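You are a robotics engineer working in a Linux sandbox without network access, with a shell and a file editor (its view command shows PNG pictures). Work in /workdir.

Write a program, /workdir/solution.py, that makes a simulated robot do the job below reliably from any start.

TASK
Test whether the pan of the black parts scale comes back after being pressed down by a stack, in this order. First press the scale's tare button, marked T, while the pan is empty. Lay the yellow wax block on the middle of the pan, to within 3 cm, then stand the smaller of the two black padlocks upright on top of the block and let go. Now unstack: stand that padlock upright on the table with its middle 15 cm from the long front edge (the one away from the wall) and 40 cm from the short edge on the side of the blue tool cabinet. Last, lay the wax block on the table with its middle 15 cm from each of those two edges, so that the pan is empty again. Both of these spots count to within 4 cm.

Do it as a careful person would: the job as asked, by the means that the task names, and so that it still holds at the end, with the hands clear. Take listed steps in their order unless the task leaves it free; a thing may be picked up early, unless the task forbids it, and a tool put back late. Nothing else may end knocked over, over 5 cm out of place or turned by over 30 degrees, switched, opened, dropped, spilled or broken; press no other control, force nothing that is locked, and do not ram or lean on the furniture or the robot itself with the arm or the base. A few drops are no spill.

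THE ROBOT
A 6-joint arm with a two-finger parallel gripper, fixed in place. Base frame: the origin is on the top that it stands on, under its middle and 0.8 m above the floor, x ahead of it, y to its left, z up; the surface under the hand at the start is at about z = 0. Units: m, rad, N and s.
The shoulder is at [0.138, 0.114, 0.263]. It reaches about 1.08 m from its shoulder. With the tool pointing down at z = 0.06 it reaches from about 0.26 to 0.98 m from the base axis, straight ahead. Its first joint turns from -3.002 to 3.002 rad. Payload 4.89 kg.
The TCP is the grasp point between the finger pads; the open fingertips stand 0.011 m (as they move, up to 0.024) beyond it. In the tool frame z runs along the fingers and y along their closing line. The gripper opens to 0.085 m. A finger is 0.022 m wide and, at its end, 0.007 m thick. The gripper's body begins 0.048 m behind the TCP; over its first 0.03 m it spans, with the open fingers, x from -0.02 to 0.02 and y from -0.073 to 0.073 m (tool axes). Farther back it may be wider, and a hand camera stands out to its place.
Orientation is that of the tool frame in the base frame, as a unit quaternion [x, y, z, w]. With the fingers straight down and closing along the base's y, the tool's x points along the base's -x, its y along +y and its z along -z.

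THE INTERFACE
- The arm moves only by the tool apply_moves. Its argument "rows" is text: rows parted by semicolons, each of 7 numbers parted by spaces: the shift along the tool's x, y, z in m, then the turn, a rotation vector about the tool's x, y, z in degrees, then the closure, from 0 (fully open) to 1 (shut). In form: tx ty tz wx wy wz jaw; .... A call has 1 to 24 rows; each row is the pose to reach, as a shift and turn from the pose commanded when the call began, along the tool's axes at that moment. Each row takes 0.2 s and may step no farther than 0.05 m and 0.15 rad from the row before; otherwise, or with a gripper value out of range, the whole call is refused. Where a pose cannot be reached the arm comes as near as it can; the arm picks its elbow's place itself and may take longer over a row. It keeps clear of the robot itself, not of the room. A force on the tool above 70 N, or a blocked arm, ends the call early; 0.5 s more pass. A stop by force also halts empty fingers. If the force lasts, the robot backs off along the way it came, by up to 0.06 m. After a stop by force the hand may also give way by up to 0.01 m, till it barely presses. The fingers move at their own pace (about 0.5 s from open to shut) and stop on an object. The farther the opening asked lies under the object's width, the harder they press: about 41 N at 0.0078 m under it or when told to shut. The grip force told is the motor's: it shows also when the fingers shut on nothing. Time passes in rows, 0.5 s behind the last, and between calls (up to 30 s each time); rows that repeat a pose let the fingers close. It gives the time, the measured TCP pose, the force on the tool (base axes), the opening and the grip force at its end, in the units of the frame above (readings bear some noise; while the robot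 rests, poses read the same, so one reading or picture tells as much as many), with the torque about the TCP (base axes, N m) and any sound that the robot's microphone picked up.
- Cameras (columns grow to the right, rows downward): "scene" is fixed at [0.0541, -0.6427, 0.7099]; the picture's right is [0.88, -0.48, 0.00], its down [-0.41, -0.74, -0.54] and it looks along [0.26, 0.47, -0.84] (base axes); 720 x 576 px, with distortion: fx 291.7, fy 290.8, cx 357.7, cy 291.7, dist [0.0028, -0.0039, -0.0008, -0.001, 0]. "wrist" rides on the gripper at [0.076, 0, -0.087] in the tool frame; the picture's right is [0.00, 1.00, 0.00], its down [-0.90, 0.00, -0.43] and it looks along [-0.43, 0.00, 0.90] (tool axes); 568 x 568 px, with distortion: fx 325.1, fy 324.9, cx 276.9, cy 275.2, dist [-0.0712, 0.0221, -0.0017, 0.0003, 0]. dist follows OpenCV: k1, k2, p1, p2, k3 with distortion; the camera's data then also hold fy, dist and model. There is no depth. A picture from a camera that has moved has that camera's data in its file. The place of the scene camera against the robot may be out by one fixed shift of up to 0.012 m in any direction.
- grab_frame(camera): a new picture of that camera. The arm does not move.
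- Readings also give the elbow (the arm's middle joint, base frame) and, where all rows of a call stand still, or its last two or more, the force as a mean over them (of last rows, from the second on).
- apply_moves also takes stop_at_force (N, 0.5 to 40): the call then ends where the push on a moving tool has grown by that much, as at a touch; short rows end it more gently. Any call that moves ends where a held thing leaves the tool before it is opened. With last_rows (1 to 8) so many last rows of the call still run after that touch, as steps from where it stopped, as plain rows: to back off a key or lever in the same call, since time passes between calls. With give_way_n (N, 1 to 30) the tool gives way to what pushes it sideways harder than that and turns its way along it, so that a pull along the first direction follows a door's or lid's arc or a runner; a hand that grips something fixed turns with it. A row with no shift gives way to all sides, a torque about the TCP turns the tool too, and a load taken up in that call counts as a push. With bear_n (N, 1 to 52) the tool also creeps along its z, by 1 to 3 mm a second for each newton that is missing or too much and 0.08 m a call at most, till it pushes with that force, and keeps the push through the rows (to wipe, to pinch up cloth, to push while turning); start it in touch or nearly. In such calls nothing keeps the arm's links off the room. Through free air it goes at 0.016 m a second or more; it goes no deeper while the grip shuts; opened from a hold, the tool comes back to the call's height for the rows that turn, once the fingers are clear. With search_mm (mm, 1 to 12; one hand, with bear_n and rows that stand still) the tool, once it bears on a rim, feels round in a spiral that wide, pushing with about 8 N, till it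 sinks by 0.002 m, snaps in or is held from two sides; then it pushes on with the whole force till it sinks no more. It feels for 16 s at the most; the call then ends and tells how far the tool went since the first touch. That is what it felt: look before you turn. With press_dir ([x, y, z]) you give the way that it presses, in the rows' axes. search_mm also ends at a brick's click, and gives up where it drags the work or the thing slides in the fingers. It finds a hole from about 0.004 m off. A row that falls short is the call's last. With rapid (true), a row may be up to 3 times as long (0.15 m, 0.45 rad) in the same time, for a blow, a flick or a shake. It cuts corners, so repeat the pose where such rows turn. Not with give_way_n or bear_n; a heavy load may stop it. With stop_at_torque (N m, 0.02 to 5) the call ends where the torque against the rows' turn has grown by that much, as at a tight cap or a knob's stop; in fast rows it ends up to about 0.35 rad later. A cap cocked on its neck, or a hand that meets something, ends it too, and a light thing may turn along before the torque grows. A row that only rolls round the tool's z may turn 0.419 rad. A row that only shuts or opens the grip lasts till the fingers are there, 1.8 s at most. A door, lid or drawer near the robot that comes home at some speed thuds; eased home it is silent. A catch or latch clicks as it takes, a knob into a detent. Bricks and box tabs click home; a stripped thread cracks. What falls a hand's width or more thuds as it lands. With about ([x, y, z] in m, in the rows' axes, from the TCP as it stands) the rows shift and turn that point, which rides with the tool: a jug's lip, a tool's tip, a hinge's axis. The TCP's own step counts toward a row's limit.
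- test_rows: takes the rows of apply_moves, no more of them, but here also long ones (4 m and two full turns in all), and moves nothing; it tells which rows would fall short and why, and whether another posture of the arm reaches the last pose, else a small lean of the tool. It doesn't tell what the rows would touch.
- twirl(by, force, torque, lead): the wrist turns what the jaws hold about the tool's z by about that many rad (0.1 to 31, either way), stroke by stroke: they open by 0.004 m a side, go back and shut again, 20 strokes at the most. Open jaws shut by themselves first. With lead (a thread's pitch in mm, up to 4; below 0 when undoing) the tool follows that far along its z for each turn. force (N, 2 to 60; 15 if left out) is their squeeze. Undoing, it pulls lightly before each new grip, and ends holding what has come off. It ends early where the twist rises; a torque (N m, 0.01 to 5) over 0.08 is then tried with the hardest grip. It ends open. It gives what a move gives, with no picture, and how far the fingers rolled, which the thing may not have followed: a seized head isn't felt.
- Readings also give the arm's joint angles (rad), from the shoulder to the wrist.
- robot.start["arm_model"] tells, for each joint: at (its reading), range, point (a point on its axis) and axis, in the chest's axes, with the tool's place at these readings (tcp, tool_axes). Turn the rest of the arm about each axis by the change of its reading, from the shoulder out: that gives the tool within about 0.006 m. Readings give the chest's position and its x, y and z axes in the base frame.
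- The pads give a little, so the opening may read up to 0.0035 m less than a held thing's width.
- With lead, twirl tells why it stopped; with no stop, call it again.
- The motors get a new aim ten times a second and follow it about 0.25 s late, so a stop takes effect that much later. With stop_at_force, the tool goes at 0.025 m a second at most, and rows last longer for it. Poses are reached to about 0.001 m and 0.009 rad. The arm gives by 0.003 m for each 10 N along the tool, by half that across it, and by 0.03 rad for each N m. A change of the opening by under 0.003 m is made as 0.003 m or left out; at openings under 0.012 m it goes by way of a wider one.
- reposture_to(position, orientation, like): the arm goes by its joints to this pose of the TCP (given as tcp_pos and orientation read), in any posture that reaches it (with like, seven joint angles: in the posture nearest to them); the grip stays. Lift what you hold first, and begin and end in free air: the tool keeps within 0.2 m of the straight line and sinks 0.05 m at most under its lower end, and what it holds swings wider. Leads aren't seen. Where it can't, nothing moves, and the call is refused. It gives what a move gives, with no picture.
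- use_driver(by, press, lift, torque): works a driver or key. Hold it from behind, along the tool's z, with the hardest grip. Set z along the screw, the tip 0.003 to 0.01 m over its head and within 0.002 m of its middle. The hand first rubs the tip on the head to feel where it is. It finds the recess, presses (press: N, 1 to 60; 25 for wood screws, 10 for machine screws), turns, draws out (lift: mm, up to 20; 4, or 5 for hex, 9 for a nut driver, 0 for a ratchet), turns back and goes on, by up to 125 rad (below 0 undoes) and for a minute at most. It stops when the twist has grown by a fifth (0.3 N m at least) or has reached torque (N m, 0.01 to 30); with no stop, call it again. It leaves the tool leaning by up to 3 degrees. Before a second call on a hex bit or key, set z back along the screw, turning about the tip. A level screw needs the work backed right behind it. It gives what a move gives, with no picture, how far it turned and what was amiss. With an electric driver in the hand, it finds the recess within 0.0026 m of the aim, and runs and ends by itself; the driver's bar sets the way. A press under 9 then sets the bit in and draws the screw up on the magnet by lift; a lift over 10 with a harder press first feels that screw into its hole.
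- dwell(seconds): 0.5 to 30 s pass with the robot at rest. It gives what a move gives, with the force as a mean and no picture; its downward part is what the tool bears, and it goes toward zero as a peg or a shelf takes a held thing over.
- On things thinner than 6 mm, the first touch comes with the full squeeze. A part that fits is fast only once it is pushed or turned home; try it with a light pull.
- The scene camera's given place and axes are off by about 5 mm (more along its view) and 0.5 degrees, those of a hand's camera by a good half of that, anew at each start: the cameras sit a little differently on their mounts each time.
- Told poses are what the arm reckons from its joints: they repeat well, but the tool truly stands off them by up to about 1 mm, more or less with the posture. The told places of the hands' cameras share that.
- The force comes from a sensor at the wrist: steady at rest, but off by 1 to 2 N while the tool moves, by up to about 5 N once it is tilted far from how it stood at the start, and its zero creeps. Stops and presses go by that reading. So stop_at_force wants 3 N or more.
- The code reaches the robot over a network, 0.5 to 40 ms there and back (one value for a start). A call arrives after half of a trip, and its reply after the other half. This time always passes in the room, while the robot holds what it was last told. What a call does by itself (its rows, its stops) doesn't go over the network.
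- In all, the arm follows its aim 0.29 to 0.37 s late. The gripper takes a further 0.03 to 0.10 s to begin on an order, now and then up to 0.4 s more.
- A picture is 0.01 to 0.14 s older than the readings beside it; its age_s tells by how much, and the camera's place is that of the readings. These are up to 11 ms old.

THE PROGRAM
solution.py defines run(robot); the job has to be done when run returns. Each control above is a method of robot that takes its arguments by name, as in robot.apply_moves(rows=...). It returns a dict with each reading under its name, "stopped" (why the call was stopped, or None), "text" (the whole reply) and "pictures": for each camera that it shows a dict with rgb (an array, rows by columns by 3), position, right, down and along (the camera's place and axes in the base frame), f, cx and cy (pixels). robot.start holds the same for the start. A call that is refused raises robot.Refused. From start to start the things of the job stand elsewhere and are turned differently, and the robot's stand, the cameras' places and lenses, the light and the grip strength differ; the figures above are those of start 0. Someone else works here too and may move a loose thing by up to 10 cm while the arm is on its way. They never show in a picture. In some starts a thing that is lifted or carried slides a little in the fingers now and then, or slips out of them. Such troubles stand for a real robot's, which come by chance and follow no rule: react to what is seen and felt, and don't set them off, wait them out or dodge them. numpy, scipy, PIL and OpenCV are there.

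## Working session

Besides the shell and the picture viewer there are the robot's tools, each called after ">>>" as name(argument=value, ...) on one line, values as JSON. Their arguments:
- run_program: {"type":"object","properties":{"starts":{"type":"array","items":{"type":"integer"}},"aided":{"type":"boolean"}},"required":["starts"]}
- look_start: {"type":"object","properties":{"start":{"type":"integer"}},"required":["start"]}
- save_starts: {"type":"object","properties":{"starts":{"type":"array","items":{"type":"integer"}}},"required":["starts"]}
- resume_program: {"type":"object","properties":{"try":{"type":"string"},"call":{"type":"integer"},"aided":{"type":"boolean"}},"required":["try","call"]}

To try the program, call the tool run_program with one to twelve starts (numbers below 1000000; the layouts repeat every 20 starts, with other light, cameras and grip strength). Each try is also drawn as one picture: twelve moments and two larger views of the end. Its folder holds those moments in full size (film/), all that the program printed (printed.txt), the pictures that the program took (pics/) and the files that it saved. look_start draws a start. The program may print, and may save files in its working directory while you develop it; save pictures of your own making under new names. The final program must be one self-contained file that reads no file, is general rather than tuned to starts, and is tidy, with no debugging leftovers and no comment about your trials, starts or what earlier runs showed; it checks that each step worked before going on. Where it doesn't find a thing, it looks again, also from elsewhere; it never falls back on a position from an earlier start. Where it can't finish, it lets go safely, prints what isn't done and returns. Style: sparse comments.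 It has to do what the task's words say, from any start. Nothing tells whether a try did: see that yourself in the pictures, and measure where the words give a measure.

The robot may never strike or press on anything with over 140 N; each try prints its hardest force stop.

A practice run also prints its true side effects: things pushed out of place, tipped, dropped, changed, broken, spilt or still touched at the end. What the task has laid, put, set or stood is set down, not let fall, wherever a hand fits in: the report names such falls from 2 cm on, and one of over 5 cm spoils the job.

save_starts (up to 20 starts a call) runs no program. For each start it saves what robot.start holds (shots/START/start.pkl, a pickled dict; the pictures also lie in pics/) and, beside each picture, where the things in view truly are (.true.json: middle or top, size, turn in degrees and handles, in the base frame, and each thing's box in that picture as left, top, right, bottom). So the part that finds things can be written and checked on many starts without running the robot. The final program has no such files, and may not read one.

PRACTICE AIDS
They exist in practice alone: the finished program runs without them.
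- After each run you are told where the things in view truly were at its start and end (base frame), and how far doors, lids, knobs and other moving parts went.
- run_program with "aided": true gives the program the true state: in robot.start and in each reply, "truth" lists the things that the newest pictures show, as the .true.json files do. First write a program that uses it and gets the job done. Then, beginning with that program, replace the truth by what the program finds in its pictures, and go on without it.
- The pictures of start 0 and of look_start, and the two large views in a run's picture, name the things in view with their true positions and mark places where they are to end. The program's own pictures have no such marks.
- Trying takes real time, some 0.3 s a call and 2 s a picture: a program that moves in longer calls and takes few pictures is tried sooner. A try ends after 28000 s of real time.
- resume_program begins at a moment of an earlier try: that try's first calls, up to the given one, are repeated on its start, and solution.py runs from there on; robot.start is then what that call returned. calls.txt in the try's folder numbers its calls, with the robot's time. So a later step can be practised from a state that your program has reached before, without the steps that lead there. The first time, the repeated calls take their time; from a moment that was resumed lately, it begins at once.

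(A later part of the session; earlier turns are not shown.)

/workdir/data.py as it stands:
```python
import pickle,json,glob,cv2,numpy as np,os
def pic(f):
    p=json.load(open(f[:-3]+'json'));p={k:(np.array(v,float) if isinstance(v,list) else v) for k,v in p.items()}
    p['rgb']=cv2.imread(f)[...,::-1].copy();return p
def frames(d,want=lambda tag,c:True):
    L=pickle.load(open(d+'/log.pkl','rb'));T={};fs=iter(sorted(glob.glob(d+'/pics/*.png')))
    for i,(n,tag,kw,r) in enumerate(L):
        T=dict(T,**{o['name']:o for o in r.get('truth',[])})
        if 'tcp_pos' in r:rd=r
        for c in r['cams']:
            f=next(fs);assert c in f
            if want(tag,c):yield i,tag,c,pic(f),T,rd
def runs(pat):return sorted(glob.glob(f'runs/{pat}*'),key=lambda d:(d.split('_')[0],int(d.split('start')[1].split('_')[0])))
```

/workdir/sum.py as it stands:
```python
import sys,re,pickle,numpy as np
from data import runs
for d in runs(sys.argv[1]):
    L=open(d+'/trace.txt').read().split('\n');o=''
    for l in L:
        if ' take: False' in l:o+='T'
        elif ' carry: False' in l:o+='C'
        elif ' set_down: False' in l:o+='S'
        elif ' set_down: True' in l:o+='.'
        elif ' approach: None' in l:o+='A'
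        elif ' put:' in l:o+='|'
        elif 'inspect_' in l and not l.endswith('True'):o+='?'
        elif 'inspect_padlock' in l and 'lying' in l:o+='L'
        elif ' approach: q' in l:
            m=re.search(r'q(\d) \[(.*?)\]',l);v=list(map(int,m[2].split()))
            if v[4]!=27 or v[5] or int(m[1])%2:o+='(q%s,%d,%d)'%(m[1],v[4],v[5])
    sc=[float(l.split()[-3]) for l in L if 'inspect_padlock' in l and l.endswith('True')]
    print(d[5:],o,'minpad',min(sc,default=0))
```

>>> run_program(starts=[1,2,3,4,6,8,12,14,19,27,29,41], aided=true)

```text
start 1: the program did not end by itself; ended at 65 s after 27 calls; force stops 0; side effects: none; picture: runs/009_start1/film.png
truly, at the start (base frame, m): wax block middle [0.753, -0.628, 0.014], turned 99.0 degrees; parts scale pan top [0.989, -0.369, 0.018], turned -45.0 degrees; small padlock middle [0.444, 0.045, 0.017], turned -170.0 degrees; wooden table top top [0.442, 0.018, 0.0], turned -45.0 degrees; twenty-four millimetre spanner middle [0.467, -0.19, 0.005], turned 136.0 degrees; twenty-two millimetre spanner middle [0.266, 0.0, 0.004], turned -43.0 degrees; large lock nut middle [0.619, -0.307, 0.013], turned -45.0 degrees; big padlock shackle middle [0.634, -0.121, 0.052], slid to 0.0001 (shut 0.0, open 0.011); small padlock shackle middle [0.444, 0.045, 0.044], slid to 0.0001 (shut 0.0, open 0.008); big padlock middle [0.635, -0.122, 0.019], turned -37.0 degrees; small lock nut middle [0.679, -0.367, 0.012], turned -45.0 degrees
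truly, at the end (base frame, m): parts scale pan top [0.989, -0.369, 0.018], turned -45.0 degrees; small padlock middle [0.444, 0.045, 0.017], turned -170.0 degrees; wooden table top top [0.442, 0.018, 0.0], turned -45.0 degrees; big padlock shackle middle [0.634, -0.121, 0.052], slid to 0.0001 (shut 0.0, open 0.011); big padlock middle [0.635, -0.122, 0.019], turned -37.0 degrees; twenty-four millimetre spanner middle [0.467, -0.19, 0.005], turned 136.0 degrees; large lock nut middle [0.619, -0.307, 0.013], turned -45.0 degrees; washer middle [0.784, -0.243, 0.015], turned -45.0 degrees; bolt middle [0.818, -0.22, 0.023], turned -35.0 degrees; small padlock shackle middle [0.444, 0.045, 0.044], slid to 0.0001 (shut 0.0, open 0.008); steel parts dish middle [0.806, -0.24, 0.021], turned -45.0 degrees; nut middle [0.813, -0.264, 0.018], turned -45.0 degrees; small lock nut middle [0.679, -0.367, 0.012], turned -45.0 degrees; nineteen millimetre spanner middle [0.525, 0.189, 0.004], turned -95.0 degrees; seventeen millimetre spanner middle [0.434, 0.162, 0.003], turned -64.0 degrees; twenty-two millimetre spanner middle [0.266, 0.0, 0.004], turned -43.0 degrees
truly, parts that move: big padlock shackle slides from 0 (shut) to 11 (open) mm: 0.1 at the start, 0.1 to 0.1 on the way, 0.1 at the end; small padlock shackle slides from 0 (shut) to 8 (open) mm: 0.1 at the start, 0.1 to 0.1 on the way, 0.1 at the end; blue padlock shackle slides from 0 (shut) to 9 (open) mm: 0.1 at the start, 0.1 to 0.1 on the way, 0.1 at the end; hasp turns from 0 (shut) to 175 (open) degrees: 0 at the start, 0 to 0 on the way, 0 at the end; parts scale tare button slides from 0 (shut) to 2 (open) mm: -0 at the start, -0 to -0 on the way, -0 at the end; bench lamp switch slides from 0 (shut) to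 2 (open) mm: -0 at the start, -0 to -0 on the way, -0 at the end

start 2: the program ran to its end; ended at 382 s after 148 calls; force stops 0; side effects: none; picture: runs/009_start2/film.png
truly, at the start (base frame, m): parts scale tare button middle [0.883, -0.41, 0.019], slid to -0.0 (shut 0.0, open 0.002); wax block middle [0.393, -0.393, 0.014], turned 116.0 degrees; parts scale pan top [0.918, -0.298, 0.018], turned -45.0 degrees; small padlock middle [0.373, 0.116, 0.017], turned -170.0 degrees; wooden table top top [0.371, 0.089, 0.0], turned -45.0 degrees; big padlock shackle middle [0.563, -0.05, 0.052], slid to 0.0001 (shut 0.0, open 0.011); small padlock shackle middle [0.374, 0.116, 0.044], slid to 0.0001 (shut 0.0, open 0.008); big padlock middle [0.564, -0.051, 0.019], turned -37.0 degrees; nineteen millimetre spanner middle [0.454, 0.259, 0.004], turned -95.0 degrees; seventeen millimetre spanner middle [0.363, 0.232, 0.003], turned -64.0 degrees; twenty-four millimetre spanner middle [0.397, -0.119, 0.005], turned 136.0 degrees; bench lamp plug middle [0.875, 0.31, 0.1], turned -45.0 degrees; bolt middle [0.747, -0.15, 0.023], turned -35.0 degrees; washer middle [0.713, -0.172, 0.015], turned -45.0 degrees; steel parts dish middle [0.735, -0.169, 0.021], turned -45.0 degrees; twenty-two millimetre spanner middle [0.196, 0.07, 0.004], turned -43.0 degrees
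truly, at the end (base frame, m): wax block middle [0.618, -0.561, 0.014], turned 55.0 degrees; small padlock middle [0.44, -0.384, 0.017], turned -85.0 degrees; wooden table top top [0.371, 0.089, 0.0], turned -45.0 degrees; wing nut middle [0.668, -0.357, 0.018], turned -45.0 degrees; small padlock shackle middle [0.44, -0.383, 0.044], slid to 0.0001 (shut 0.0, open 0.008); small lock nut middle [0.608, -0.297, 0.012], turned -45.0 degrees; large lock nut middle [0.548, -0.237, 0.013], turned -45.0 degrees; parts scale middle [0.905, -0.311, 0.009], turned -45.0 degrees; nut middle [0.743, -0.193, 0.018], turned -45.0 degrees; washer middle [0.713, -0.172, 0.015], turned -45.0 degrees; steel parts dish middle [0.735, -0.169, 0.021], turned -45.0 degrees; bolt middle [0.747, -0.15, 0.023], turned -35.0 degrees
truly, parts that move: parts scale tare button slides from 0 (shut) to 2 (open) mm: -0 at the start, -0 to 1 on the way, -0 at the end; big padlock shackle slides from 0 (shut) to 11 (open) mm: 0.1 at the start, 0.1 to 0.1 on the way, 0.1 at the end; small padlock shackle slides from 0 (shut) to 8 (open) mm: 0.1 at the start, 0.1 to 0.1 on the way, 0.1 at the end; blue padlock shackle slides from 0 (shut) to 9 (open) mm: 0.1 at the start, 0.1 to 0.1 on the way, 0.1 at the end; bench lamp switch slides from 0 (shut) to 2 (open) mm: -0 at the start, -0 to -0 on the way, -0 at the end
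Done.

start 3: the program did not end by itself; ended at 51 s after 24 calls; force stops 0; side effects: none; picture: runs/009_start3/film.png
truly, at the start (base frame, m): parts scale tare button middle [0.883, -0.411, 0.019], slid to -0.0 (shut 0.0, open 0.002); wax block middle [0.705, -0.6, 0.014], turned 172.0 degrees; parts scale pan top [0.918, -0.298, 0.018], turned -45.0 degrees; small padlock middle [0.373, 0.116, 0.017], turned -170.0 degrees; wooden table top top [0.371, 0.088, 0.0], turned -45.0 degrees; small lock nut middle [0.608, -0.297, 0.012], turned -45.0 degrees; large lock nut middle [0.548, -0.237, 0.013], turned -45.0 degrees; wing nut middle [0.668, -0.357, 0.018], turned -45.0 degrees; twenty-four millimetre spanner middle [0.397, -0.12, 0.005], turned 136.0 degrees; big padlock shackle middle [0.563, -0.051, 0.052], slid to 0.0001 (shut 0.0, open 0.011); nut middle [0.742, -0.194, 0.018], turned -45.0 degrees; steel parts dish middle [0.735, -0.17, 0.021], turned -45.0 degrees; big padlock middle [0.564, -0.051, 0.019], turned -37.0 degrees
truly, at the end (base frame, m): parts scale tare button middle [0.883, -0.411, 0.019], slid to -0.0 (shut 0.0, open 0.002); wax block middle [0.705, -0.6, 0.014], turned 172.0 degrees; parts scale pan top [0.918, -0.298, 0.018], turned -45.0 degrees; small padlock middle [0.373, 0.116, 0.017], turned -170.0 degrees; wooden table top top [0.371, 0.088, 0.0], turned -45.0 degrees; small padlock shackle middle [0.374, 0.116, 0.044], slid to 0.0001 (shut 0.0, open 0.008); seventeen millimetre spanner middle [0.364, 0.232, 0.003], turned -64.0 degrees; nineteen millimetre spanner middle [0.454, 0.259, 0.004], turned -95.0 degrees; twenty-two millimetre spanner middle [0.196, 0.07, 0.004], turned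 -43.0 degrees; big padlock shackle middle [0.563, -0.051, 0.052], slid to 0.0001 (shut 0.0, open 0.011); small padlock key middle [0.298, 0.394, 0.001], turned 25.0 degrees; twenty-four millimetre spanner middle [0.397, -0.12, 0.005], turned 136.0 degrees; big padlock middle [0.564, -0.051, 0.019], turned -37.0 degrees; big padlock key middle [0.241, 0.41, 0.001], turned 65.0 degrees; blue padlock shackle middle [0.073, 0.326, 0.009], slid to 0.0001 (shut 0.0, open 0.009); blue padlock middle [0.085, 0.356, 0.009], turned -20.0 degrees
truly, parts that move: parts scale tare button slides from 0 (shut) to 2 (open) mm: -0 at the start, -0 to -0 on the way, -0 at the end; big padlock shackle slides from 0 (shut) to 11 (open) mm: 0.1 at the start, 0.1 to 0.1 on the way, 0.1 at the end; small padlock shackle slides from 0 (shut) to 8 (open) mm: 0.1 at the start, 0.1 to 0.1 on the way, 0.1 at the end; blue padlock shackle slides from 0 (shut) to 9 (open) mm: 0.1 at the start, 0.1 to 0.1 on the way, 0.1 at the end; hasp turns from 0 (shut) to 175 (open) degrees: 0 at the start, 0 to 0 on the way, 0 at the end; bench lamp switch slides from 0 (shut) to 2 (open) mm: -0 at the start, -0 to -0 on the way, -0 at the end

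start 4: the program did not end by itself; ended at 43 s after 26 calls; force stops 0; side effects: none; picture: runs/009_start4/film.png
truly, at the start (base frame, m): parts scale tare button middle [0.919, -0.446, 0.019], slid to -0.0 (shut 0.0, open 0.002); wax block middle [0.379, -0.455, 0.014], turned 104.0 degrees; parts scale pan top [0.953, -0.333, 0.018], turned -45.0 degrees; small padlock middle [0.408, 0.081, 0.017], turned -170.0 degrees; wooden table top top [0.407, 0.053, 0.0], turned -45.0 degrees; large lock nut middle [0.583, -0.272, 0.013], turned -45.0 degrees; small lock nut middle [0.644, -0.332, 0.012], turned -45.0 degrees; wing nut middle [0.704, -0.392, 0.018], turned -45.0 degrees; twenty-four millimetre spanner middle [0.432, -0.155, 0.005], turned 136.0 degrees
truly, at the end (base frame, m): parts scale tare button middle [0.919, -0.446, 0.019], slid to -0.0 (shut 0.0, open 0.002); wax block middle [0.379, -0.455, 0.014], turned 104.0 degrees; parts scale pan top [0.953, -0.333, 0.018], turned -45.0 degrees; small padlock middle [0.408, 0.081, 0.017], turned -170.0 degrees; wooden table top top [0.407, 0.053, 0.0], turned -45.0 degrees; small padlock shackle middle [0.409, 0.081, 0.044], slid to 0.0001 (shut 0.0, open 0.008); seventeen millimetre spanner middle [0.399, 0.197, 0.003], turned -64.0 degrees; nineteen millimetre spanner middle [0.489, 0.224, 0.004], turned -95.0 degrees; twenty-two millimetre spanner middle [0.231, 0.035, 0.004], turned -43.0 degrees; small padlock key middle [0.333, 0.359, 0.001], turned 25.0 degrees; big padlock shackle middle [0.599, -0.086, 0.052], slid to 0.0001 (shut 0.0, open 0.011); twenty-four millimetre spanner middle [0.432, -0.155, 0.005], turned 136.0 degrees; big padlock middle [0.599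, -0.086, 0.019], turned -37.0 degrees; big padlock key middle [0.276, 0.375, 0.001], turned 65.0 degrees; safety goggles middle [0.368, 0.482, 0.02], turned -30.0 degrees; large lock nut middle [0.583, -0.272, 0.013], turned -45.0 degrees
truly, parts that move: parts scale tare button slides from 0 (shut) to 2 (open) mm: -0 at the start, -0 to -0 on the way, -0 at the end; big padlock shackle slides from 0 (shut) to 11 (open) mm: 0.1 at the start, 0.1 to 0.1 on the way, 0.1 at the end; small padlock shackle slides from 0 (shut) to 8 (open) mm: 0.1 at the start, 0.1 to 0.1 on the way, 0.1 at the end; blue padlock shackle slides from 0 (shut) to 9 (open) mm: 0.1 at the start, 0.1 to 0.1 on the way, 0.1 at the end; bench lamp switch slides from 0 (shut) to 2 (open) mm: -0 at the start, -0 to -0 on the way, -0 at the end

start 6: the program ran to its end; ended at 265 s after 115 calls; force stops 0; side effects: none; picture: runs/009_start6/film.png
truly, at the start (base frame, m): parts scale tare button middle [0.883, -0.411, 0.019], slid to -0.0 (shut 0.0, open 0.002); wax block middle [0.407, -0.264, 0.014], turned -86.0 degrees; parts scale pan top [0.918, -0.298, 0.018], turned -45.0 degrees; small padlock middle [0.373, 0.116, 0.017], turned -170.0 degrees; wooden table top top [0.371, 0.088, 0.0], turned -45.0 degrees
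truly, at the end (base frame, m): parts scale tare button middle [0.883, -0.411, 0.019], slid to -0.0 (shut 0.0, open 0.002); wax block middle [0.62, -0.564, 0.014], turned -74.0 degrees; parts scale pan top [0.918, -0.298, 0.018], turned -45.0 degrees; small padlock middle [0.442, -0.386, 0.017], turned -85.0 degrees; wing nut middle [0.668, -0.357, 0.018], turned -45.0 degrees; small padlock shackle middle [0.442, -0.386, 0.044], slid to 0.0001 (shut 0.0, open 0.008); small lock nut middle [0.608, -0.297, 0.012], turned -45.0 degrees; parts scale middle [0.905, -0.311, 0.009], turned -45.0 degrees
truly, parts that move: parts scale tare button slides from 0 (shut) to 2 (open) mm: -0 at the start, -0 to 1.2 on the way, -0 at the end; big padlock shackle slides from 0 (shut) to 11 (open) mm: 0.1 at the start, 0.1 to 0.1 on the way, 0.1 at the end; small padlock shackle slides from 0 (shut) to 8 (open) mm: 0.1 at the start, 0.1 to 0.1 on the way, 0.1 at the end; blue padlock shackle slides from 0 (shut) to 9 (open) mm: 0.1 at the start, 0.1 to 0.1 on the way, 0.1 at the end; hasp turns from 0 (shut) to 175 (open) degrees: 0 at the start, 0 to 0 on the way, 0 at the end; bench lamp switch slides from 0 (shut) to 2 (open) mm: -0 at the start, -0 to -0 on the way, -0 at the end
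Done.

start 8: the program ran to its end; ended at 291 s after 125 calls; force stops 0; side effects: none; picture: runs/009_start8/film.png
truly, at the start (base frame, m): parts scale tare button middle [0.954, -0.481, 0.019], slid to -0.0 (shut 0.0, open 0.002); wax block middle [0.571, -0.471, 0.014], turned -128.0 degrees; parts scale pan top [0.989, -0.369, 0.018], turned -45.0 degrees; small padlock middle [0.444, 0.045, 0.017], turned -170.0 degrees; wooden table top top [0.442, 0.018, 0.0], turned -45.0 degrees; twenty-four millimetre spanner middle [0.467, -0.19, 0.005], turned 136.0 degrees; large lock nut middle [0.619, -0.307, 0.013], turned -45.0 degrees
truly, at the end (base frame, m): wax block middle [0.688, -0.628, 0.014], turned -170.0 degrees; small padlock middle [0.509, -0.452, 0.017], turned -70.0 degrees; wooden table top top [0.442, 0.018, 0.0], turned -45.0 degrees; small padlock shackle middle [0.509, -0.451, 0.044], slid to 0.0001 (shut 0.0, open 0.008); wing nut middle [0.739, -0.428, 0.018], turned -45.0 degrees; small lock nut middle [0.679, -0.367, 0.012], turned -45.0 degrees; large lock nut middle [0.619, -0.307, 0.013], turned -45.0 degrees; nut middle [0.813, -0.264, 0.018], turned -45.0 degrees; parts scale middle [0.976, -0.381, 0.009], turned -45.0 degrees; washer middle [0.784, -0.243, 0.015], turned -45.0 degrees
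truly, parts that move: parts scale tare button slides from 0 (shut) to 2 (open) mm: -0 at the start, -0 to 1.5 on the way, -0 at the end; small padlock shackle slides from 0 (shut) to 8 (open) mm: 0.1 at the start, 0.1 to 0.1 on the way, 0.1 at the end; big padlock shackle slides from 0 (shut) to 11 (open) mm: 0.1 at the start, 0.1 to 0.1 on the way, 0.1 at the end; blue padlock shackle slides from 0 (shut) to 9 (open) mm: 0.1 at the start, 0.1 to 0.1 on the way, 0.1 at the end; hasp turns from 0 (shut) to 175 (open) degrees: 0 at the start, 0 to 0 on the way, 0 at the end; bench lamp switch slides from 0 (shut) to 2 (open) mm: -0 at the start, -0 to -0 on the way, -0 at the end
Done.

start 12: the program ran to its end; ended at 300 s after 120 calls; force stops 0; side effects: none; picture: runs/009_start12/film.png
truly, at the start (base frame, m): wax block middle [0.816, -0.532, 0.014], turned -125.0 degrees; parts scale pan top [0.989, -0.369, 0.018], turned -45.0 degrees; small padlock middle [0.444, 0.045, 0.017], turned -170.0 degrees; wooden table top top [0.442, 0.018, 0.0], turned -45.0 degrees; large lock nut middle [0.619, -0.307, 0.013], turned -45.0 degrees; twenty-four millimetre spanner middle [0.467, -0.19, 0.005], turned 136.0 degrees; big padlock shackle middle [0.634, -0.121, 0.052], slid to 0.0001 (shut 0.0, open 0.011); big padlock middle [0.635, -0.122, 0.019], turned -37.0 degrees; small lock nut middle [0.679, -0.367, 0.012], turned -45.0 degrees; washer middle [0.784, -0.243, 0.015], turned -45.0 degrees; steel parts dish middle [0.806, -0.24, 0.021], turned -45.0 degrees; bolt middle [0.818, -0.22, 0.023], turned -35.0 degrees; nut middle [0.813, -0.264, 0.018], turned -45.0 degrees; small padlock shackle middle [0.444, 0.045, 0.044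], slid to 0.0001 (shut 0.0, open 0.008); twenty-two millimetre spanner middle [0.266, 0.0, 0.004], turned -43.0 degrees
truly, at the end (base frame, m): wax block middle [0.686, -0.627, 0.014], turned -69.0 degrees; parts scale pan top [0.989, -0.369, 0.018], turned -45.0 degrees; small padlock middle [0.509, -0.45, 0.017], turned -70.0 degrees; wooden table top top [0.442, 0.018, 0.0], turned -45.0 degrees; parts scale middle [0.976, -0.381, 0.009], turned -45.0 degrees; steel parts dish middle [0.806, -0.24, 0.021], turned -45.0 degrees; bolt middle [0.818, -0.22, 0.023], turned -35.0 degrees
truly, parts that move: big padlock shackle slides from 0 (shut) to 11 (open) mm: 0.1 at the start, 0.1 to 0.1 on the way, 0.1 at the end; small padlock shackle slides from 0 (shut) to 8 (open) mm: 0.1 at the start, 0.1 to 0.1 on the way, 0.1 at the end; blue padlock shackle slides from 0 (shut) to 9 (open) mm: 0.1 at the start, 0.1 to 0.1 on the way, 0.1 at the end; hasp turns from 0 (shut) to 175 (open) degrees: 0 at the start, 0 to 0 on the way, 0 at the end; green padlock shackle slides from 0 (shut) to 8 (open) mm: 0.1 at the start, 0.1 to 0.1 on the way, 0.1 at the end; parts scale tare button slides from 0 (shut) to 2 (open) mm: -0 at the start, -0 to -0 on the way, -0 at the end; bench lamp switch slides from 0 (shut) to 2 (open) mm: -0 at the start, -0 to -0 on the way, -0 at the end
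Done.

start 14: the program ran to its end; ended at 354 s after 133 calls; force stops 0; side effects: none; picture: runs/009_start14/film.png
truly, at the start (base frame, m): parts scale tare button middle [0.919, -0.446, 0.019], slid to -0.0 (shut 0.0, open 0.002); wax block middle [0.703, -0.541, 0.014], turned -55.0 degrees; parts scale pan top [0.953, -0.333, 0.018], turned -45.0 degrees; small padlock middle [0.408, 0.081, 0.017], turned -170.0 degrees; wooden table top top [0.407, 0.053, 0.0], turned -45.0 degrees; small padlock shackle middle [0.409, 0.081, 0.044], slid to 0.0001 (shut 0.0, open 0.008); nineteen millimetre spanner middle [0.489, 0.224, 0.004], turned -95.0 degrees; seventeen millimetre spanner middle [0.399, 0.197, 0.003], turned -64.0 degrees; big padlock shackle middle [0.599, -0.086, 0.052], slid to 0.0001 (shut 0.0, open 0.011); big padlock middle [0.599, -0.086, 0.019], turned -37.0 degrees; twenty-two millimetre spanner middle [0.231, 0.035, 0.004], turned -43.0 degrees; twenty-four millimetre spanner middle [0.432, -0.155, 0.005], turned 136.0 degrees; small padlock key middle [0.333, 0.359, 0.001], turned 25.0 degrees
truly, at the end (base frame, m): parts scale tare button middle [0.919, -0.446, 0.019], slid to -0.0 (shut 0.0, open 0.002); wax block middle [0.65, -0.593, 0.014], turned -160.0 degrees; parts scale pan top [0.953, -0.333, 0.018], turned -45.0 degrees; small padlock middle [0.473, -0.416, 0.017], turned -75.0 degrees; wooden table top top [0.407, 0.053, 0.0], turned -45.0 degrees; wing nut middle [0.704, -0.392, 0.018], turned -45.0 degrees; small padlock shackle middle [0.473, -0.415, 0.044], slid to 0.0001 (shut 0.0, open 0.008); small lock nut middle [0.644, -0.332, 0.012], turned -45.0 degrees; large lock nut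 middle [0.583, -0.272, 0.013], turned -45.0 degrees; nut middle [0.778, -0.229, 0.018], turned -45.0 degrees; parts scale middle [0.941, -0.346, 0.009], turned -45.0 degrees; washer middle [0.748, -0.208, 0.015], turned -45.0 degrees; steel parts dish middle [0.771, -0.205, 0.021], turned -45.0 degrees
truly, parts that move: parts scale tare button slides from 0 (shut) to 2 (open) mm: -0 at the start, -0 to 0.8 on the way, -0 at the end; small padlock shackle slides from 0 (shut) to 8 (open) mm: 0.1 at the start, 0.1 to 0.1 on the way, 0.1 at the end; big padlock shackle slides from 0 (shut) to 11 (open) mm: 0.1 at the start, 0.1 to 0.1 on the way, 0.1 at the end; blue padlock shackle slides from 0 (shut) to 9 (open) mm: 0.1 at the start, 0.1 to 0.1 on the way, 0.1 at the end; wooden box lid turns from 0 (shut) to 105 (open) degrees: -0 at the start, -0 to -0 on the way, -0 at the end; hasp turns from 0 (shut) to 175 (open) degrees: 0 at the start, 0 to 0 on the way, 0 at the end; green padlock shackle slides from 0 (shut) to 8 (open) mm: 0.1 at the start, 0.1 to 0.1 on the way, 0.1 at the end; bench lamp switch slides from 0 (shut) to 2 (open) mm: -0 at the start, -0 to -0 on the way, -0 at the end
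Done.

start 19: the program ran to its end; ended at 978 s after 490 calls; force stops 0; side effects: none; picture: runs/009_start19/film.png
truly, at the start (base frame, m): parts scale tare button middle [0.919, -0.446, 0.019], slid to -0.0 (shut 0.0, open 0.002); wax block middle [0.425, -0.544, 0.014], turned -48.0 degrees; parts scale pan top [0.953, -0.333, 0.018], turned -45.0 degrees; small padlock middle [0.408, 0.081, 0.017], turned -170.0 degrees; wooden table top top [0.407, 0.053, 0.0], turned -45.0 degrees; twenty-four millimetre spanner middle [0.432, -0.155, 0.005], turned 136.0 degrees
truly, at the end (base frame, m): parts scale tare button middle [0.919, -0.446, 0.019], slid to -0.0 (shut 0.0, open 0.002); wax block middle [0.653, -0.596, 0.014], turned -15.0 degrees; small padlock middle [0.475, -0.421, 0.017], turned -95.0 degrees; wooden table top top [0.407, 0.053, 0.0], turned -45.0 degrees; small padlock shackle middle [0.475, -0.42, 0.044], slid to 0.0001 (shut 0.0, open 0.008); wing nut middle [0.704, -0.392, 0.018], turned -45.0 degrees; small lock nut middle [0.644, -0.332, 0.012], turned -45.0 degrees; large lock nut middle [0.583, -0.272, 0.013], turned -45.0 degrees; parts scale middle [0.941, -0.346, 0.009], turned -45.0 degrees; washer middle [0.748, -0.208, 0.015], turned -45.0 degrees; steel parts dish middle [0.771, -0.205, 0.021], turned -45.0 degrees
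truly, parts that move: parts scale tare button slides from 0 (shut) to 2 (open) mm: -0 at the start, -0 to 1.1 on the way, -0 at the end; big padlock shackle slides from 0 (shut) to 11 (open) mm: 0.1 at the start, 0.1 to 0.1 on the way, 0.1 at the end; small padlock shackle slides from 0 (shut) to 8 (open) mm: 0.1 at the start, 0.1 to 0.1 on the way, 0.1 at the end; blue padlock shackle slides from 0 (shut) to 9 (open) mm: 0.1 at the start, 0.1 to 0.1 on the way, 0.1 at the end; bench lamp switch slides from 0 (shut) to 2 (open) mm: -0 at the start, -0 to -0 on the way, -0 at the end; wooden box lid turns from 0 (shut) to 105 (open) degrees: -0 at the start, -0 to -0 on the way, -0 at the end; blue padlock cylinder turns from 0 (shut) to 75 (open) degrees: -0 at the start, -0 to -0 on the way, -0 at the end; hasp turns from 0 (shut) to 175 (open) degrees: 0 at the start, 0 to 0 on the way, 0 at the end
Done.

start 27: the program ran to its end; ended at 356 s after 126 calls; force stops 0; side effects: none; picture: runs/009_start27/film.png
truly, at the start (base frame, m): parts scale tare button middle [0.954, -0.481, 0.019], slid to -0.0 (shut 0.0, open 0.002); wax block middle [0.632, -0.563, 0.014], turned -1.0 degrees; parts scale pan top [0.989, -0.369, 0.018], turned -45.0 degrees; small padlock middle [0.444, 0.045, 0.017], turned -170.0 degrees; wooden table top top [0.442, 0.018, 0.0], turned -45.0 degrees; small padlock shackle middle [0.444, 0.045, 0.044], slid to 0.0001 (shut 0.0, open 0.008); seventeen millimetre spanner middle [0.434, 0.162, 0.003], turned -64.0 degrees; nineteen millimetre spanner middle [0.525, 0.189, 0.004], turned -95.0 degrees; big padlock shackle middle [0.634, -0.121, 0.052], slid to 0.0001 (shut 0.0, open 0.011); twenty-two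 millimetre spanner middle [0.266, 0.0, 0.004], turned -43.0 degrees; big padlock middle [0.635, -0.122, 0.019], turned -37.0 degrees; twenty-four millimetre spanner middle [0.467, -0.19, 0.005], turned 136.0 degrees; small padlock key middle [0.368, 0.324, 0.001], turned 25.0 degrees; big padlock key middle [0.312, 0.339, 0.001], turned 65.0 degrees
truly, at the end (base frame, m): parts scale tare button middle [0.954, -0.481, 0.019], slid to -0.0 (shut 0.0, open 0.002); wax block middle [0.688, -0.629, 0.014], turned 0.0 degrees; small padlock middle [0.509, -0.452, 0.017], turned -70.0 degrees; wooden table top top [0.442, 0.018, 0.0], turned -45.0 degrees; small padlock shackle middle [0.509, -0.451, 0.044], slid to 0.0001 (shut 0.0, open 0.008); wing nut middle [0.739, -0.428, 0.018], turned -45.0 degrees; small lock nut middle [0.679, -0.367, 0.012], turned -45.0 degrees; large lock nut middle [0.619, -0.307, 0.013], turned -45.0 degrees; nut middle [0.813, -0.264, 0.018], turned -45.0 degrees; parts scale middle [0.976, -0.381, 0.009], turned -45.0 degrees; washer middle [0.784, -0.243, 0.015], turned -45.0 degrees; steel parts dish middle [0.806, -0.24, 0.021], turned -45.0 degrees
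truly, parts that move: parts scale tare button slides from 0 (shut) to 2 (open) mm: -0 at the start, -0 to 0.9 on the way, -0 at the end; small padlock shackle slides from 0 (shut) to 8 (open) mm: 0.1 at the start, 0.1 to 0.1 on the way, 0.1 at the end; big padlock shackle slides from 0 (shut) to 11 (open) mm: 0.1 at the start, 0.1 to 0.1 on the way, 0.1 at the end; blue padlock shackle slides from 0 (shut) to 9 (open) mm: 0.1 at the start, 0.1 to 0.1 on the way, 0.1 at the end; wooden box lid turns from 0 (shut) to 105 (open) degrees: -0 at the start, -0 to -0 on the way, -0 at the end; hasp turns from 0 (shut) to 175 (open) degrees: 0 at the start, 0 to 0 on the way, 0 at the end; green padlock shackle slides from 0 (shut) to 8 (open) mm: 0.1 at the start, 0.1 to 0.1 on the way, 0.1 at the end; bench lamp switch slides from 0 (shut) to 2 (open) mm: -0 at the start, -0 to -0 on the way, -0 at the end
Done.

start 29: the program ran to its end; ended at 299 s after 139 calls; force stops 0; side effects: none; picture: runs/009_start29/film.png
truly, at the start (base frame, m): parts scale tare button middle [0.883, -0.41, 0.019], slid to -0.0 (shut 0.0, open 0.002); wax block middle [0.654, -0.483, 0.014], turned -62.0 degrees; parts scale pan top [0.918, -0.298, 0.018], turned -45.0 degrees; small padlock middle [0.373, 0.116, 0.017], turned -170.0 degrees; wooden table top top [0.371, 0.089, 0.0], turned -45.0 degrees; small lock nut middle [0.608, -0.297, 0.012], turned -45.0 degrees; large lock nut middle [0.548, -0.237, 0.013], turned -45.0 degrees; wing nut middle [0.668, -0.357, 0.018], turned -45.0 degrees; twenty-four millimetre spanner middle [0.397, -0.119, 0.005], turned 136.0 degrees
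truly, at the end (base frame, m): parts scale tare button middle [0.883, -0.41, 0.019], slid to -0.0 (shut 0.0, open 0.002); wax block middle [0.613, -0.557, 0.014], turned -70.0 degrees; parts scale pan top [0.918, -0.298, 0.018], turned -45.0 degrees; wooden table top top [0.371, 0.089, 0.0], turned -45.0 degrees; wing nut middle [0.668, -0.357, 0.018], turned -45.0 degrees; nut middle [0.743, -0.193, 0.018], turned -45.0 degrees; parts scale middle [0.905, -0.311, 0.009], turned -45.0 degrees; washer middle [0.713, -0.172, 0.015], turned -45.0 degrees; steel parts dish middle [0.735, -0.169, 0.021], turned -45.0 degrees; bolt middle [0.747, -0.15, 0.023], turned -35.0 degrees
truly, parts that move: parts scale tare button slides from 0 (shut) to 2 (open) mm: -0 at the start, -0 to 1.4 on the way, -0 at the end; big padlock shackle slides from 0 (shut) to 11 (open) mm: 0.1 at the start, 0.1 to 0.1 on the way, 0.1 at the end; small padlock shackle slides from 0 (shut) to 8 (open) mm: 0.1 at the start, 0.1 to 0.1 on the way, 0.1 at the end; blue padlock shackle slides from 0 (shut) to 9 (open) mm: 0.1 at the start, 0.1 to 0.1 on the way, 0.1 at the end; hasp turns from 0 (shut) to 175 (open) degrees: 0 at the start, 0 to 0 on the way, 0 at the end; bench lamp switch slides from 0 (shut) to 2 (open) mm: -0 at the start, -0 to -0 on the way, -0 at the end; degreaser spray trigger turns from 0 (shut) to 20 (open) degrees: -0 at the start, -0 to -0 on the way, -0 at the end
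Done.

start 41: the program did not end by itself; ended at 76 s after 30 calls; force stops 0; side effects: none; picture: runs/009_start41/film.png
truly, at the start (base frame, m): parts scale tare button middle [0.954, -0.482, 0.019], slid to -0.0 (shut 0.0, open 0.002); wax block middle [0.752, -0.628, 0.014], turned 99.0 degrees; parts scale pan top [0.989, -0.369, 0.018], turned -45.0 degrees; small padlock middle [0.444, 0.045, 0.017], turned -170.0 degrees; wooden table top top [0.442, 0.018, 0.0], turned -45.0 degrees; twenty-four millimetre spanner middle [0.467, -0.19, 0.005], turned 136.0 degrees
truly, at the end (base frame, m): parts scale tare button middle [0.954, -0.482, 0.019], slid to -0.0 (shut 0.0, open 0.002); wax block middle [0.752, -0.628, 0.014], turned 99.0 degrees; parts scale pan top [0.989, -0.369, 0.018], turned -45.0 degrees; small padlock middle [0.444, 0.045, 0.017], turned -170.0 degrees; wooden table top top [0.442, 0.018, 0.0], turned -45.0 degrees; small padlock shackle middle [0.444, 0.045, 0.044], slid to 0.0001 (shut 0.0, open 0.008); seventeen millimetre spanner middle [0.434, 0.161, 0.003], turned -64.0 degrees; twenty-two millimetre spanner middle [0.266, 0.0, 0.004], turned -43.0 degrees; nineteen millimetre spanner middle [0.525, 0.188, 0.004], turned -95.0 degrees; big padlock key middle [0.312, 0.339, 0.001], turned 65.0 degrees; blue padlock middle [0.156, 0.286, 0.009], turned -20.0 degrees; twenty-four millimetre spanner middle [0.467, -0.19, 0.005], turned 136.0 degrees; big padlock shackle middle [0.634, -0.121, 0.052], slid to 0.0001 (shut 0.0, open 0.011); safety goggles middle [0.404, 0.447, 0.02], turned -30.0 degrees; big padlock middle [0.635, -0.122, 0.019], turned -37.0 degrees
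truly, parts that move: parts scale tare button slides from 0 (shut) to 2 (open) mm: -0 at the start, -0 to -0 on the way, -0 at the end; small padlock shackle slides from 0 (shut) to 8 (open) mm: 0.1 at the start, 0.1 to 0.1 on the way, 0.1 at the end; big padlock shackle slides from 0 (shut) to 11 (open) mm: 0.1 at the start, 0.1 to 0.1 on the way, 0.1 at the end; blue padlock shackle slides from 0 (shut) to 9 (open) mm: 0.1 at the start, 0.1 to 0.1 on the way, 0.1 at the end; bench lamp switch slides from 0 (shut) to 2 (open) mm: -0 at the start, -0 to -0 on the way, -0 at the end
```

```bash
cd /workdir && python sum.py 009
```

```text
Traceback (most recent call last):
  File "/workdir/sum.py", line 4, in <module>
    L=open(d+'/trace.txt').read().split('\n');o=''
      ~~~~^^^^^^^^^^^^^^^^
FileNotFoundError: [Errno 2] No such file or directory: 'runs/009_start1/trace.txt'
```

```bash
cd /workdir; ls; ls runs | tail -30; cat runs/009_start1/printed.txt | tail -20; tail -8 runs/009_start1/calls.txt; wc -l src/*.py
```

```text
build.sh
data.py
e1.py
e2.py
e3.py
e4.py
e5.py
e6.py
e7.py
e8.py
e9.py
ev.py
fake.py
geo.py
info.py
inhand.py
kin.py
lay.py
mont.py
o1.txt
pics
runs
shots
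show.py
solution.py
src
start0
sum.py
t1.py
t2.py
tr.py
v
003_start12
003_start14
003_start15
003_start19
003_start2
003_start3
003_start4
003_start6
003_start8
006_start13
007_start20
007_start24
007_start25
007_start27
007_start29
007_start33
008_start0
008_start12
009_start1
009_start12
009_start14
009_start19
009_start2
009_start27
009_start29
009_start3
009_start4
009_start41
009_start6
009_start8
20 29.5 s apply_moves
21 29.5 s grab_frame
22 35.2 s apply_moves
23 35.2 s grab_frame
24 38.1 s apply_moves
25 38.1 s grab_frame
26 65.0 s apply_moves
27 65.0 s grab_frame
  150 src/arm.py
   70 src/collect.py
    7 src/exp1.py
   62 src/exp2.py
  117 src/head.py
  520 src/job.py
   16 src/spy.py
   38 src/trace.py
  405 src/vision.py
 1385 total
```

```bash
cd /workdir; cat src/head.py src/arm.py
```

```text
"""Tare the parts scale, stack the wax block and the small padlock on it, and unstack them."""
import itertools
from dataclasses import dataclass
from functools import cached_property

import cv2
import numpy as np
from scipy import ndimage, sparse
from scipy.sparse.csgraph import dijkstra
from scipy.spatial.transform import Rotation

UP = np.array([0.0, 0.0, 1.0])
DEG = np.pi / 180
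OPEN = 0.085
CAMERA = np.array([0.076, 0.0, -0.087])
TILT = 27 * DEG                             # gains reach and lets the hand camera look straight down
STEEP = 52 * DEG                            # the tilt from which a quarter turn clears the table
HEADINGS = np.arange(0, 360, 5) * DEG
HIGH = 0.15                                 # the hand travels at this height
WALL_GAP = 0.27                             # the wrist keeps this far from the wall, where the lamp stands

TABLE = np.array([1.56, 0.87])
SCALE = np.array([0.170, 0.220, 0.018])
PAN = np.array([0.0, 0.018, 0.018])         # places on the scale, in its own frame
BUTTON = np.array([0.055, -0.086, 0.021])
DISPLAY = np.array([0.0, -0.086, 0.018])
LABEL = np.array([0.0, 0.089, 0.018])
WAX = np.array([0.086, 0.056, 0.028])
WAX_TOP = np.array([0.078, 0.048])
PADLOCK = np.array([0.038, 0.015, 0.033])
SHACKLE = 0.022
BIG_PADLOCK = np.array([0.050, 0.021, 0.037])

PADLOCK_SPOT = (0.40, 0.15)                 # from the cabinet's edge, from the front edge
WAX_SPOT = (0.15, 0.15)


class Failed(Exception):
    pass


def wrap(angle):
    return (angle + np.pi) % (2 * np.pi) - np.pi


def direction(angle):
    return np.array([np.cos(angle), np.sin(angle), 0.0])


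def turn_z(angle):
    c, s = np.cos(angle), np.sin(angle)
    return np.array([[c, -s, 0], [s, c, 0], [0, 0, 1]])


def apart(a, b):
    return np.hypot(a[0] - b[0], a[1] - b[1])


def ramp(value, zero, one):
    return np.clip((value - zero) / (one - zero), 0, 1)


def grid(*ranges):
    return np.stack(np.meshgrid(*ranges, indexing="ij"), -1).reshape(-1, len(ranges)).astype(float)


def placed(place, points):
    """Points of a thing in the base frame. A place is x, y, z of its foot and its yaw; there may be many."""
    place, points = np.asarray(place), np.asarray(points)
    x, y, z, yaw = place.T.reshape((4,) + place.shape[:-1] + (1,) * (points.ndim - 1))
    a, b, c = np.moveaxis(points, -1, 0)
    return np.stack([x + np.cos(yaw) * a - np.sin(yaw) * b, y + np.sin(yaw) * a + np.cos(yaw) * b, z + c], -1)


def local(place, points):
    return (points - place[:3]) @ turn_z(place[3])


def fingertip(opening):
    """How far the fingers stand beyond the TCP."""
    return np.sqrt(0.057 ** 2 - (opening / 2 - 0.005) ** 2) - 0.0325


def hand_parts(opening):
    """Corners of the two fingers, their linkages and the palm, in the tool frame."""
    half, tip = opening / 2, fingertip(opening)
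    finger = [(half, tip), (half + 0.007, tip), (half + 0.013, tip - 0.013),
              (half + 0.013, tip - 0.04), (half, tip - 0.04)]
    linkage = [(half + 0.003, tip - 0.04), (half + 0.032, tip - 0.043), (0.07, -0.075), (0.005, -0.085)]
    palm = [(-0.022, -0.048), (0.022, -0.048), (0.042, -0.08), (-0.042, -0.08)]
    return [np.array([(x, side * y, z) for x in (-width, width) for y, z in shape])
            for shape, width, sides in ((finger, 0.011, (-1, 1)), (linkage, 0.019, (-1, 1)), (palm, 0.02, (1,)))
            for side in sides]


@dataclass
class Thing:
    size: np.ndarray
    place: np.ndarray
    lying: bool = False                     # a padlock that lies has its shackle toward its yaw
    score: float = 0.0

    @property
    def extent(self):
        return self.size[[2, 0, 1]] if self.lying else self.size

    @property
    def centre(self):
        return self.place[:3] + self.extent[2] / 2 * UP

    @property
    def top(self):
        return self.place[2] + self.extent[2]

    def covers(self, points, margin=0.0):
        return np.all(np.abs(local(self.place, points)[..., :2]) < self.extent[:2] / 2 + margin, -1)


# ---------------------------------------------------------------- arm

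def tool_axes(pose):
    """A pose is x, y, z, heading (the camera's side), tilt (fingers toward it) and lean."""
    heading, tilt, lean = pose[3:]
    return Rotation.from_euler("ZXY", [heading, lean, -tilt]).as_matrix() * [1, -1, -1]


def at_height(pose, z):
    return np.r_[pose[:2], z, pose[3:]]


def eased(path, pace=1.0):
    """One pose for each row along a path, starting and ending gently."""
    change = np.diff(path, axis=0)
    rows = np.maximum(np.linalg.norm(change[:, :3], axis=1) / 0.04, np.abs(change[:, 3:]).sum(1) / 0.13) / pace
    run = np.r_[0, np.cumsum(rows)]
    if run[-1] < 0.005:
        return []
    count = np.arange(np.ceil(run[-1] + 1.5))
    speed = np.minimum(np.minimum(count, count[::-1]) + 0.7, 2.0)
    marks = np.cumsum(speed) / speed.sum() * run[-1]
    return list(np.column_stack([np.interp(marks, run, values) for values in np.transpose(path)]))


def legs(route):
    return [pose for leg in zip(route, route[1:]) for pose in eased(leg)]


class Arm:
    def __init__(self, robot):
        self.robot = robot
        self.reading = robot.start
        self.opening = OPEN
        model = robot.start["arm_model"]
        point, axis = np.array(model["point"]), np.array(model["axis"])
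        self.hub = point[0] + robot.start["chest position"]
        self.upper = np.linalg.norm(np.cross(point[3] - point[1], axis[1]))
        self.fore = np.linalg.norm(np.cross(point[4] - point[3], axis[1]))
        self.side = (point[5] - point[0]) @ axis[1]
        self.neck = (point[5] - model["tcp"]) @ axis[5]
        self.hand = (model["tcp"] - point[5]) @ axis[6]
        self.limits = np.array(model["range"])[[0, 1, 3, 4, 5, 6]]

    @property
    def position(self):
        return np.array(self.reading["tcp_pos"])

    @property
    def axes(self):
        return Rotation.from_quat(self.reading["orientation"]).as_matrix()

    @property
    def pose(self):
        heading, lean, tilt = Rotation.from_matrix(self.axes * [1, -1, -1]).as_euler("ZXY")
        joints = self.reading["joint angles"]
        middle = joints[0] + np.pi - joints[6]
        return np.r_[self.position, middle + wrap(heading - middle), -tilt, lean]

    def joints(self, pose):
        """The six joint angles with the elbow up, or None beyond reach."""
        x, _, z = tool_axes(pose).T
        wrist = pose[:3] - self.hand * z - self.hub
        radius = np.hypot(wrist[0], wrist[1])
        if radius <= self.side:
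            return None
        base = np.arctan2(wrist[1], wrist[0]) - np.arcsin(self.side / radius)
        wrist, x, z = np.array([wrist, x, z]) @ turn_z(base)
        neck = np.array([-z[2], 0, z[0]]) / np.hypot(z[0], z[2])
        out, _, up = wrist - self.neck * neck
        c = (out ** 2 + up ** 2 - self.upper ** 2 - self.fore ** 2) / (2 * self.upper * self.fore)
        if abs(c) > 1:
            return None
        elbow = np.arccos(c)
        shoulder = np.arctan2(out, up) - np.arctan2(self.fore * np.sin(elbow), self.upper + self.fore * c)
        pitch = shoulder + elbow + np.arctan2(neck[2], neck[0])
        roll = np.arctan2(np.linalg.det([-neck, x, z]), -neck @ x)
        return np.array([base, shoulder, elbow, pitch, np.arccos(z[1]), roll])

    def wrist(self, pose):
        """The middles of the three housings between the forearm and the hand."""
        z = tool_axes(pose)[:, 2]
        across = direction(self.joints(pose)[0] + np.pi / 2)
        neck = np.cross(z, across)
        last = pose[:3] - self.hand * z
        middle = last - self.neck * neck / np.linalg.norm(neck)
        return np.array([last, middle, middle - self.side * across])

    def reaches(self, pose, spare=1.0):
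        joints = self.joints(pose)
        margin = spare * np.array([0.1, 0.1, 0.24, 0.3, 0.1, 0.06])
        return joints is not None and bool(np.all(joints > self.limits[:, 0] + margin)
                                           and np.all(joints < self.limits[:, 1] - margin))

    def unwound(self, pose):
        """The same pose with the heading counted as the last joint has to turn."""
        joints = self.joints(pose)
        middle = joints[0] + np.pi - joints[5]
        return np.r_[pose[:3], middle + wrap(pose[3] - middle), pose[4:]]

    def passable(self, poses):
        return (all(self.reaches(pose, 0.2) for pose in poses)
                and bool(np.all(np.abs(np.diff([self.joints(pose)[5] for pose in poses])) < 1)))

    def follow(self, poses, **options):
        """Runs the rows; tells why they were stopped, if they were."""
        for first in range(0, len(poses), 24):
            position, axes = self.position, self.axes
            rows = [np.r_[(pose[:3] - position) @ axes,
                          Rotation.from_matrix(axes.T @ tool_axes(pose)).as_rotvec(degrees=True),
                          1 - self.opening / OPEN] for pose in poses[first:first + 24]]
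            text = "; ".join(" ".join(f"{value:.5f}" for value in row) for row in rows)
            self.reading = self.robot.apply_moves(rows=text, **options)
            if self.reading["stopped"]:
                return self.reading["stopped"]
        return None

    def line(self, pose, pace=1.0, **options):
        return self.follow(eased([self.pose, self.unwound(pose)], pace), **options)

    def vertical(self, z, pace=1.0, **options):
        return self.follow(eased([self.pose, at_height(self.pose, z)], pace), **options)

    def inward(self, pose):
        """The pose drawn to a distance from the base at which the hand turns freely."""
        offset = pose[:2] - self.hub[:2]
        radius = np.linalg.norm(offset)
        drawn = np.r_[self.hub[:2] + offset * np.clip(radius, 0.48, 0.7) / radius, pose[2:]]
        drawn[3] += 0.15 * (np.arctan2(offset[1], offset[0]) + np.pi - 0.2 - pose[3])
        return drawn

    def way(self, pose, height):
        """Up to the given height at least, across, and down to the pose."""
        start, pose = self.pose, self.unwound(pose)
        a, b = at_height(start, max(start[2], height)), at_height(pose, max(pose[2], height))
        for via in ([], [b], [a], [a, b]):
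            poses = legs([start, a, *map(self.inward, via), b, pose])
            if self.passable(poses):
                return poses
        raise Failed("the arm has no way to where it is needed")

    def travel(self, pose, height):
        if self.follow(self.way(pose, height)):
            raise Failed("the arm was stopped on its way")

    def grip(self, opening):
        self.opening = opening
        self.reading = self.robot.apply_moves(rows=f"0 0 0 0 0 0 {1 - opening / OPEN:.4f}")
        return self.reading["grip_width"]
```

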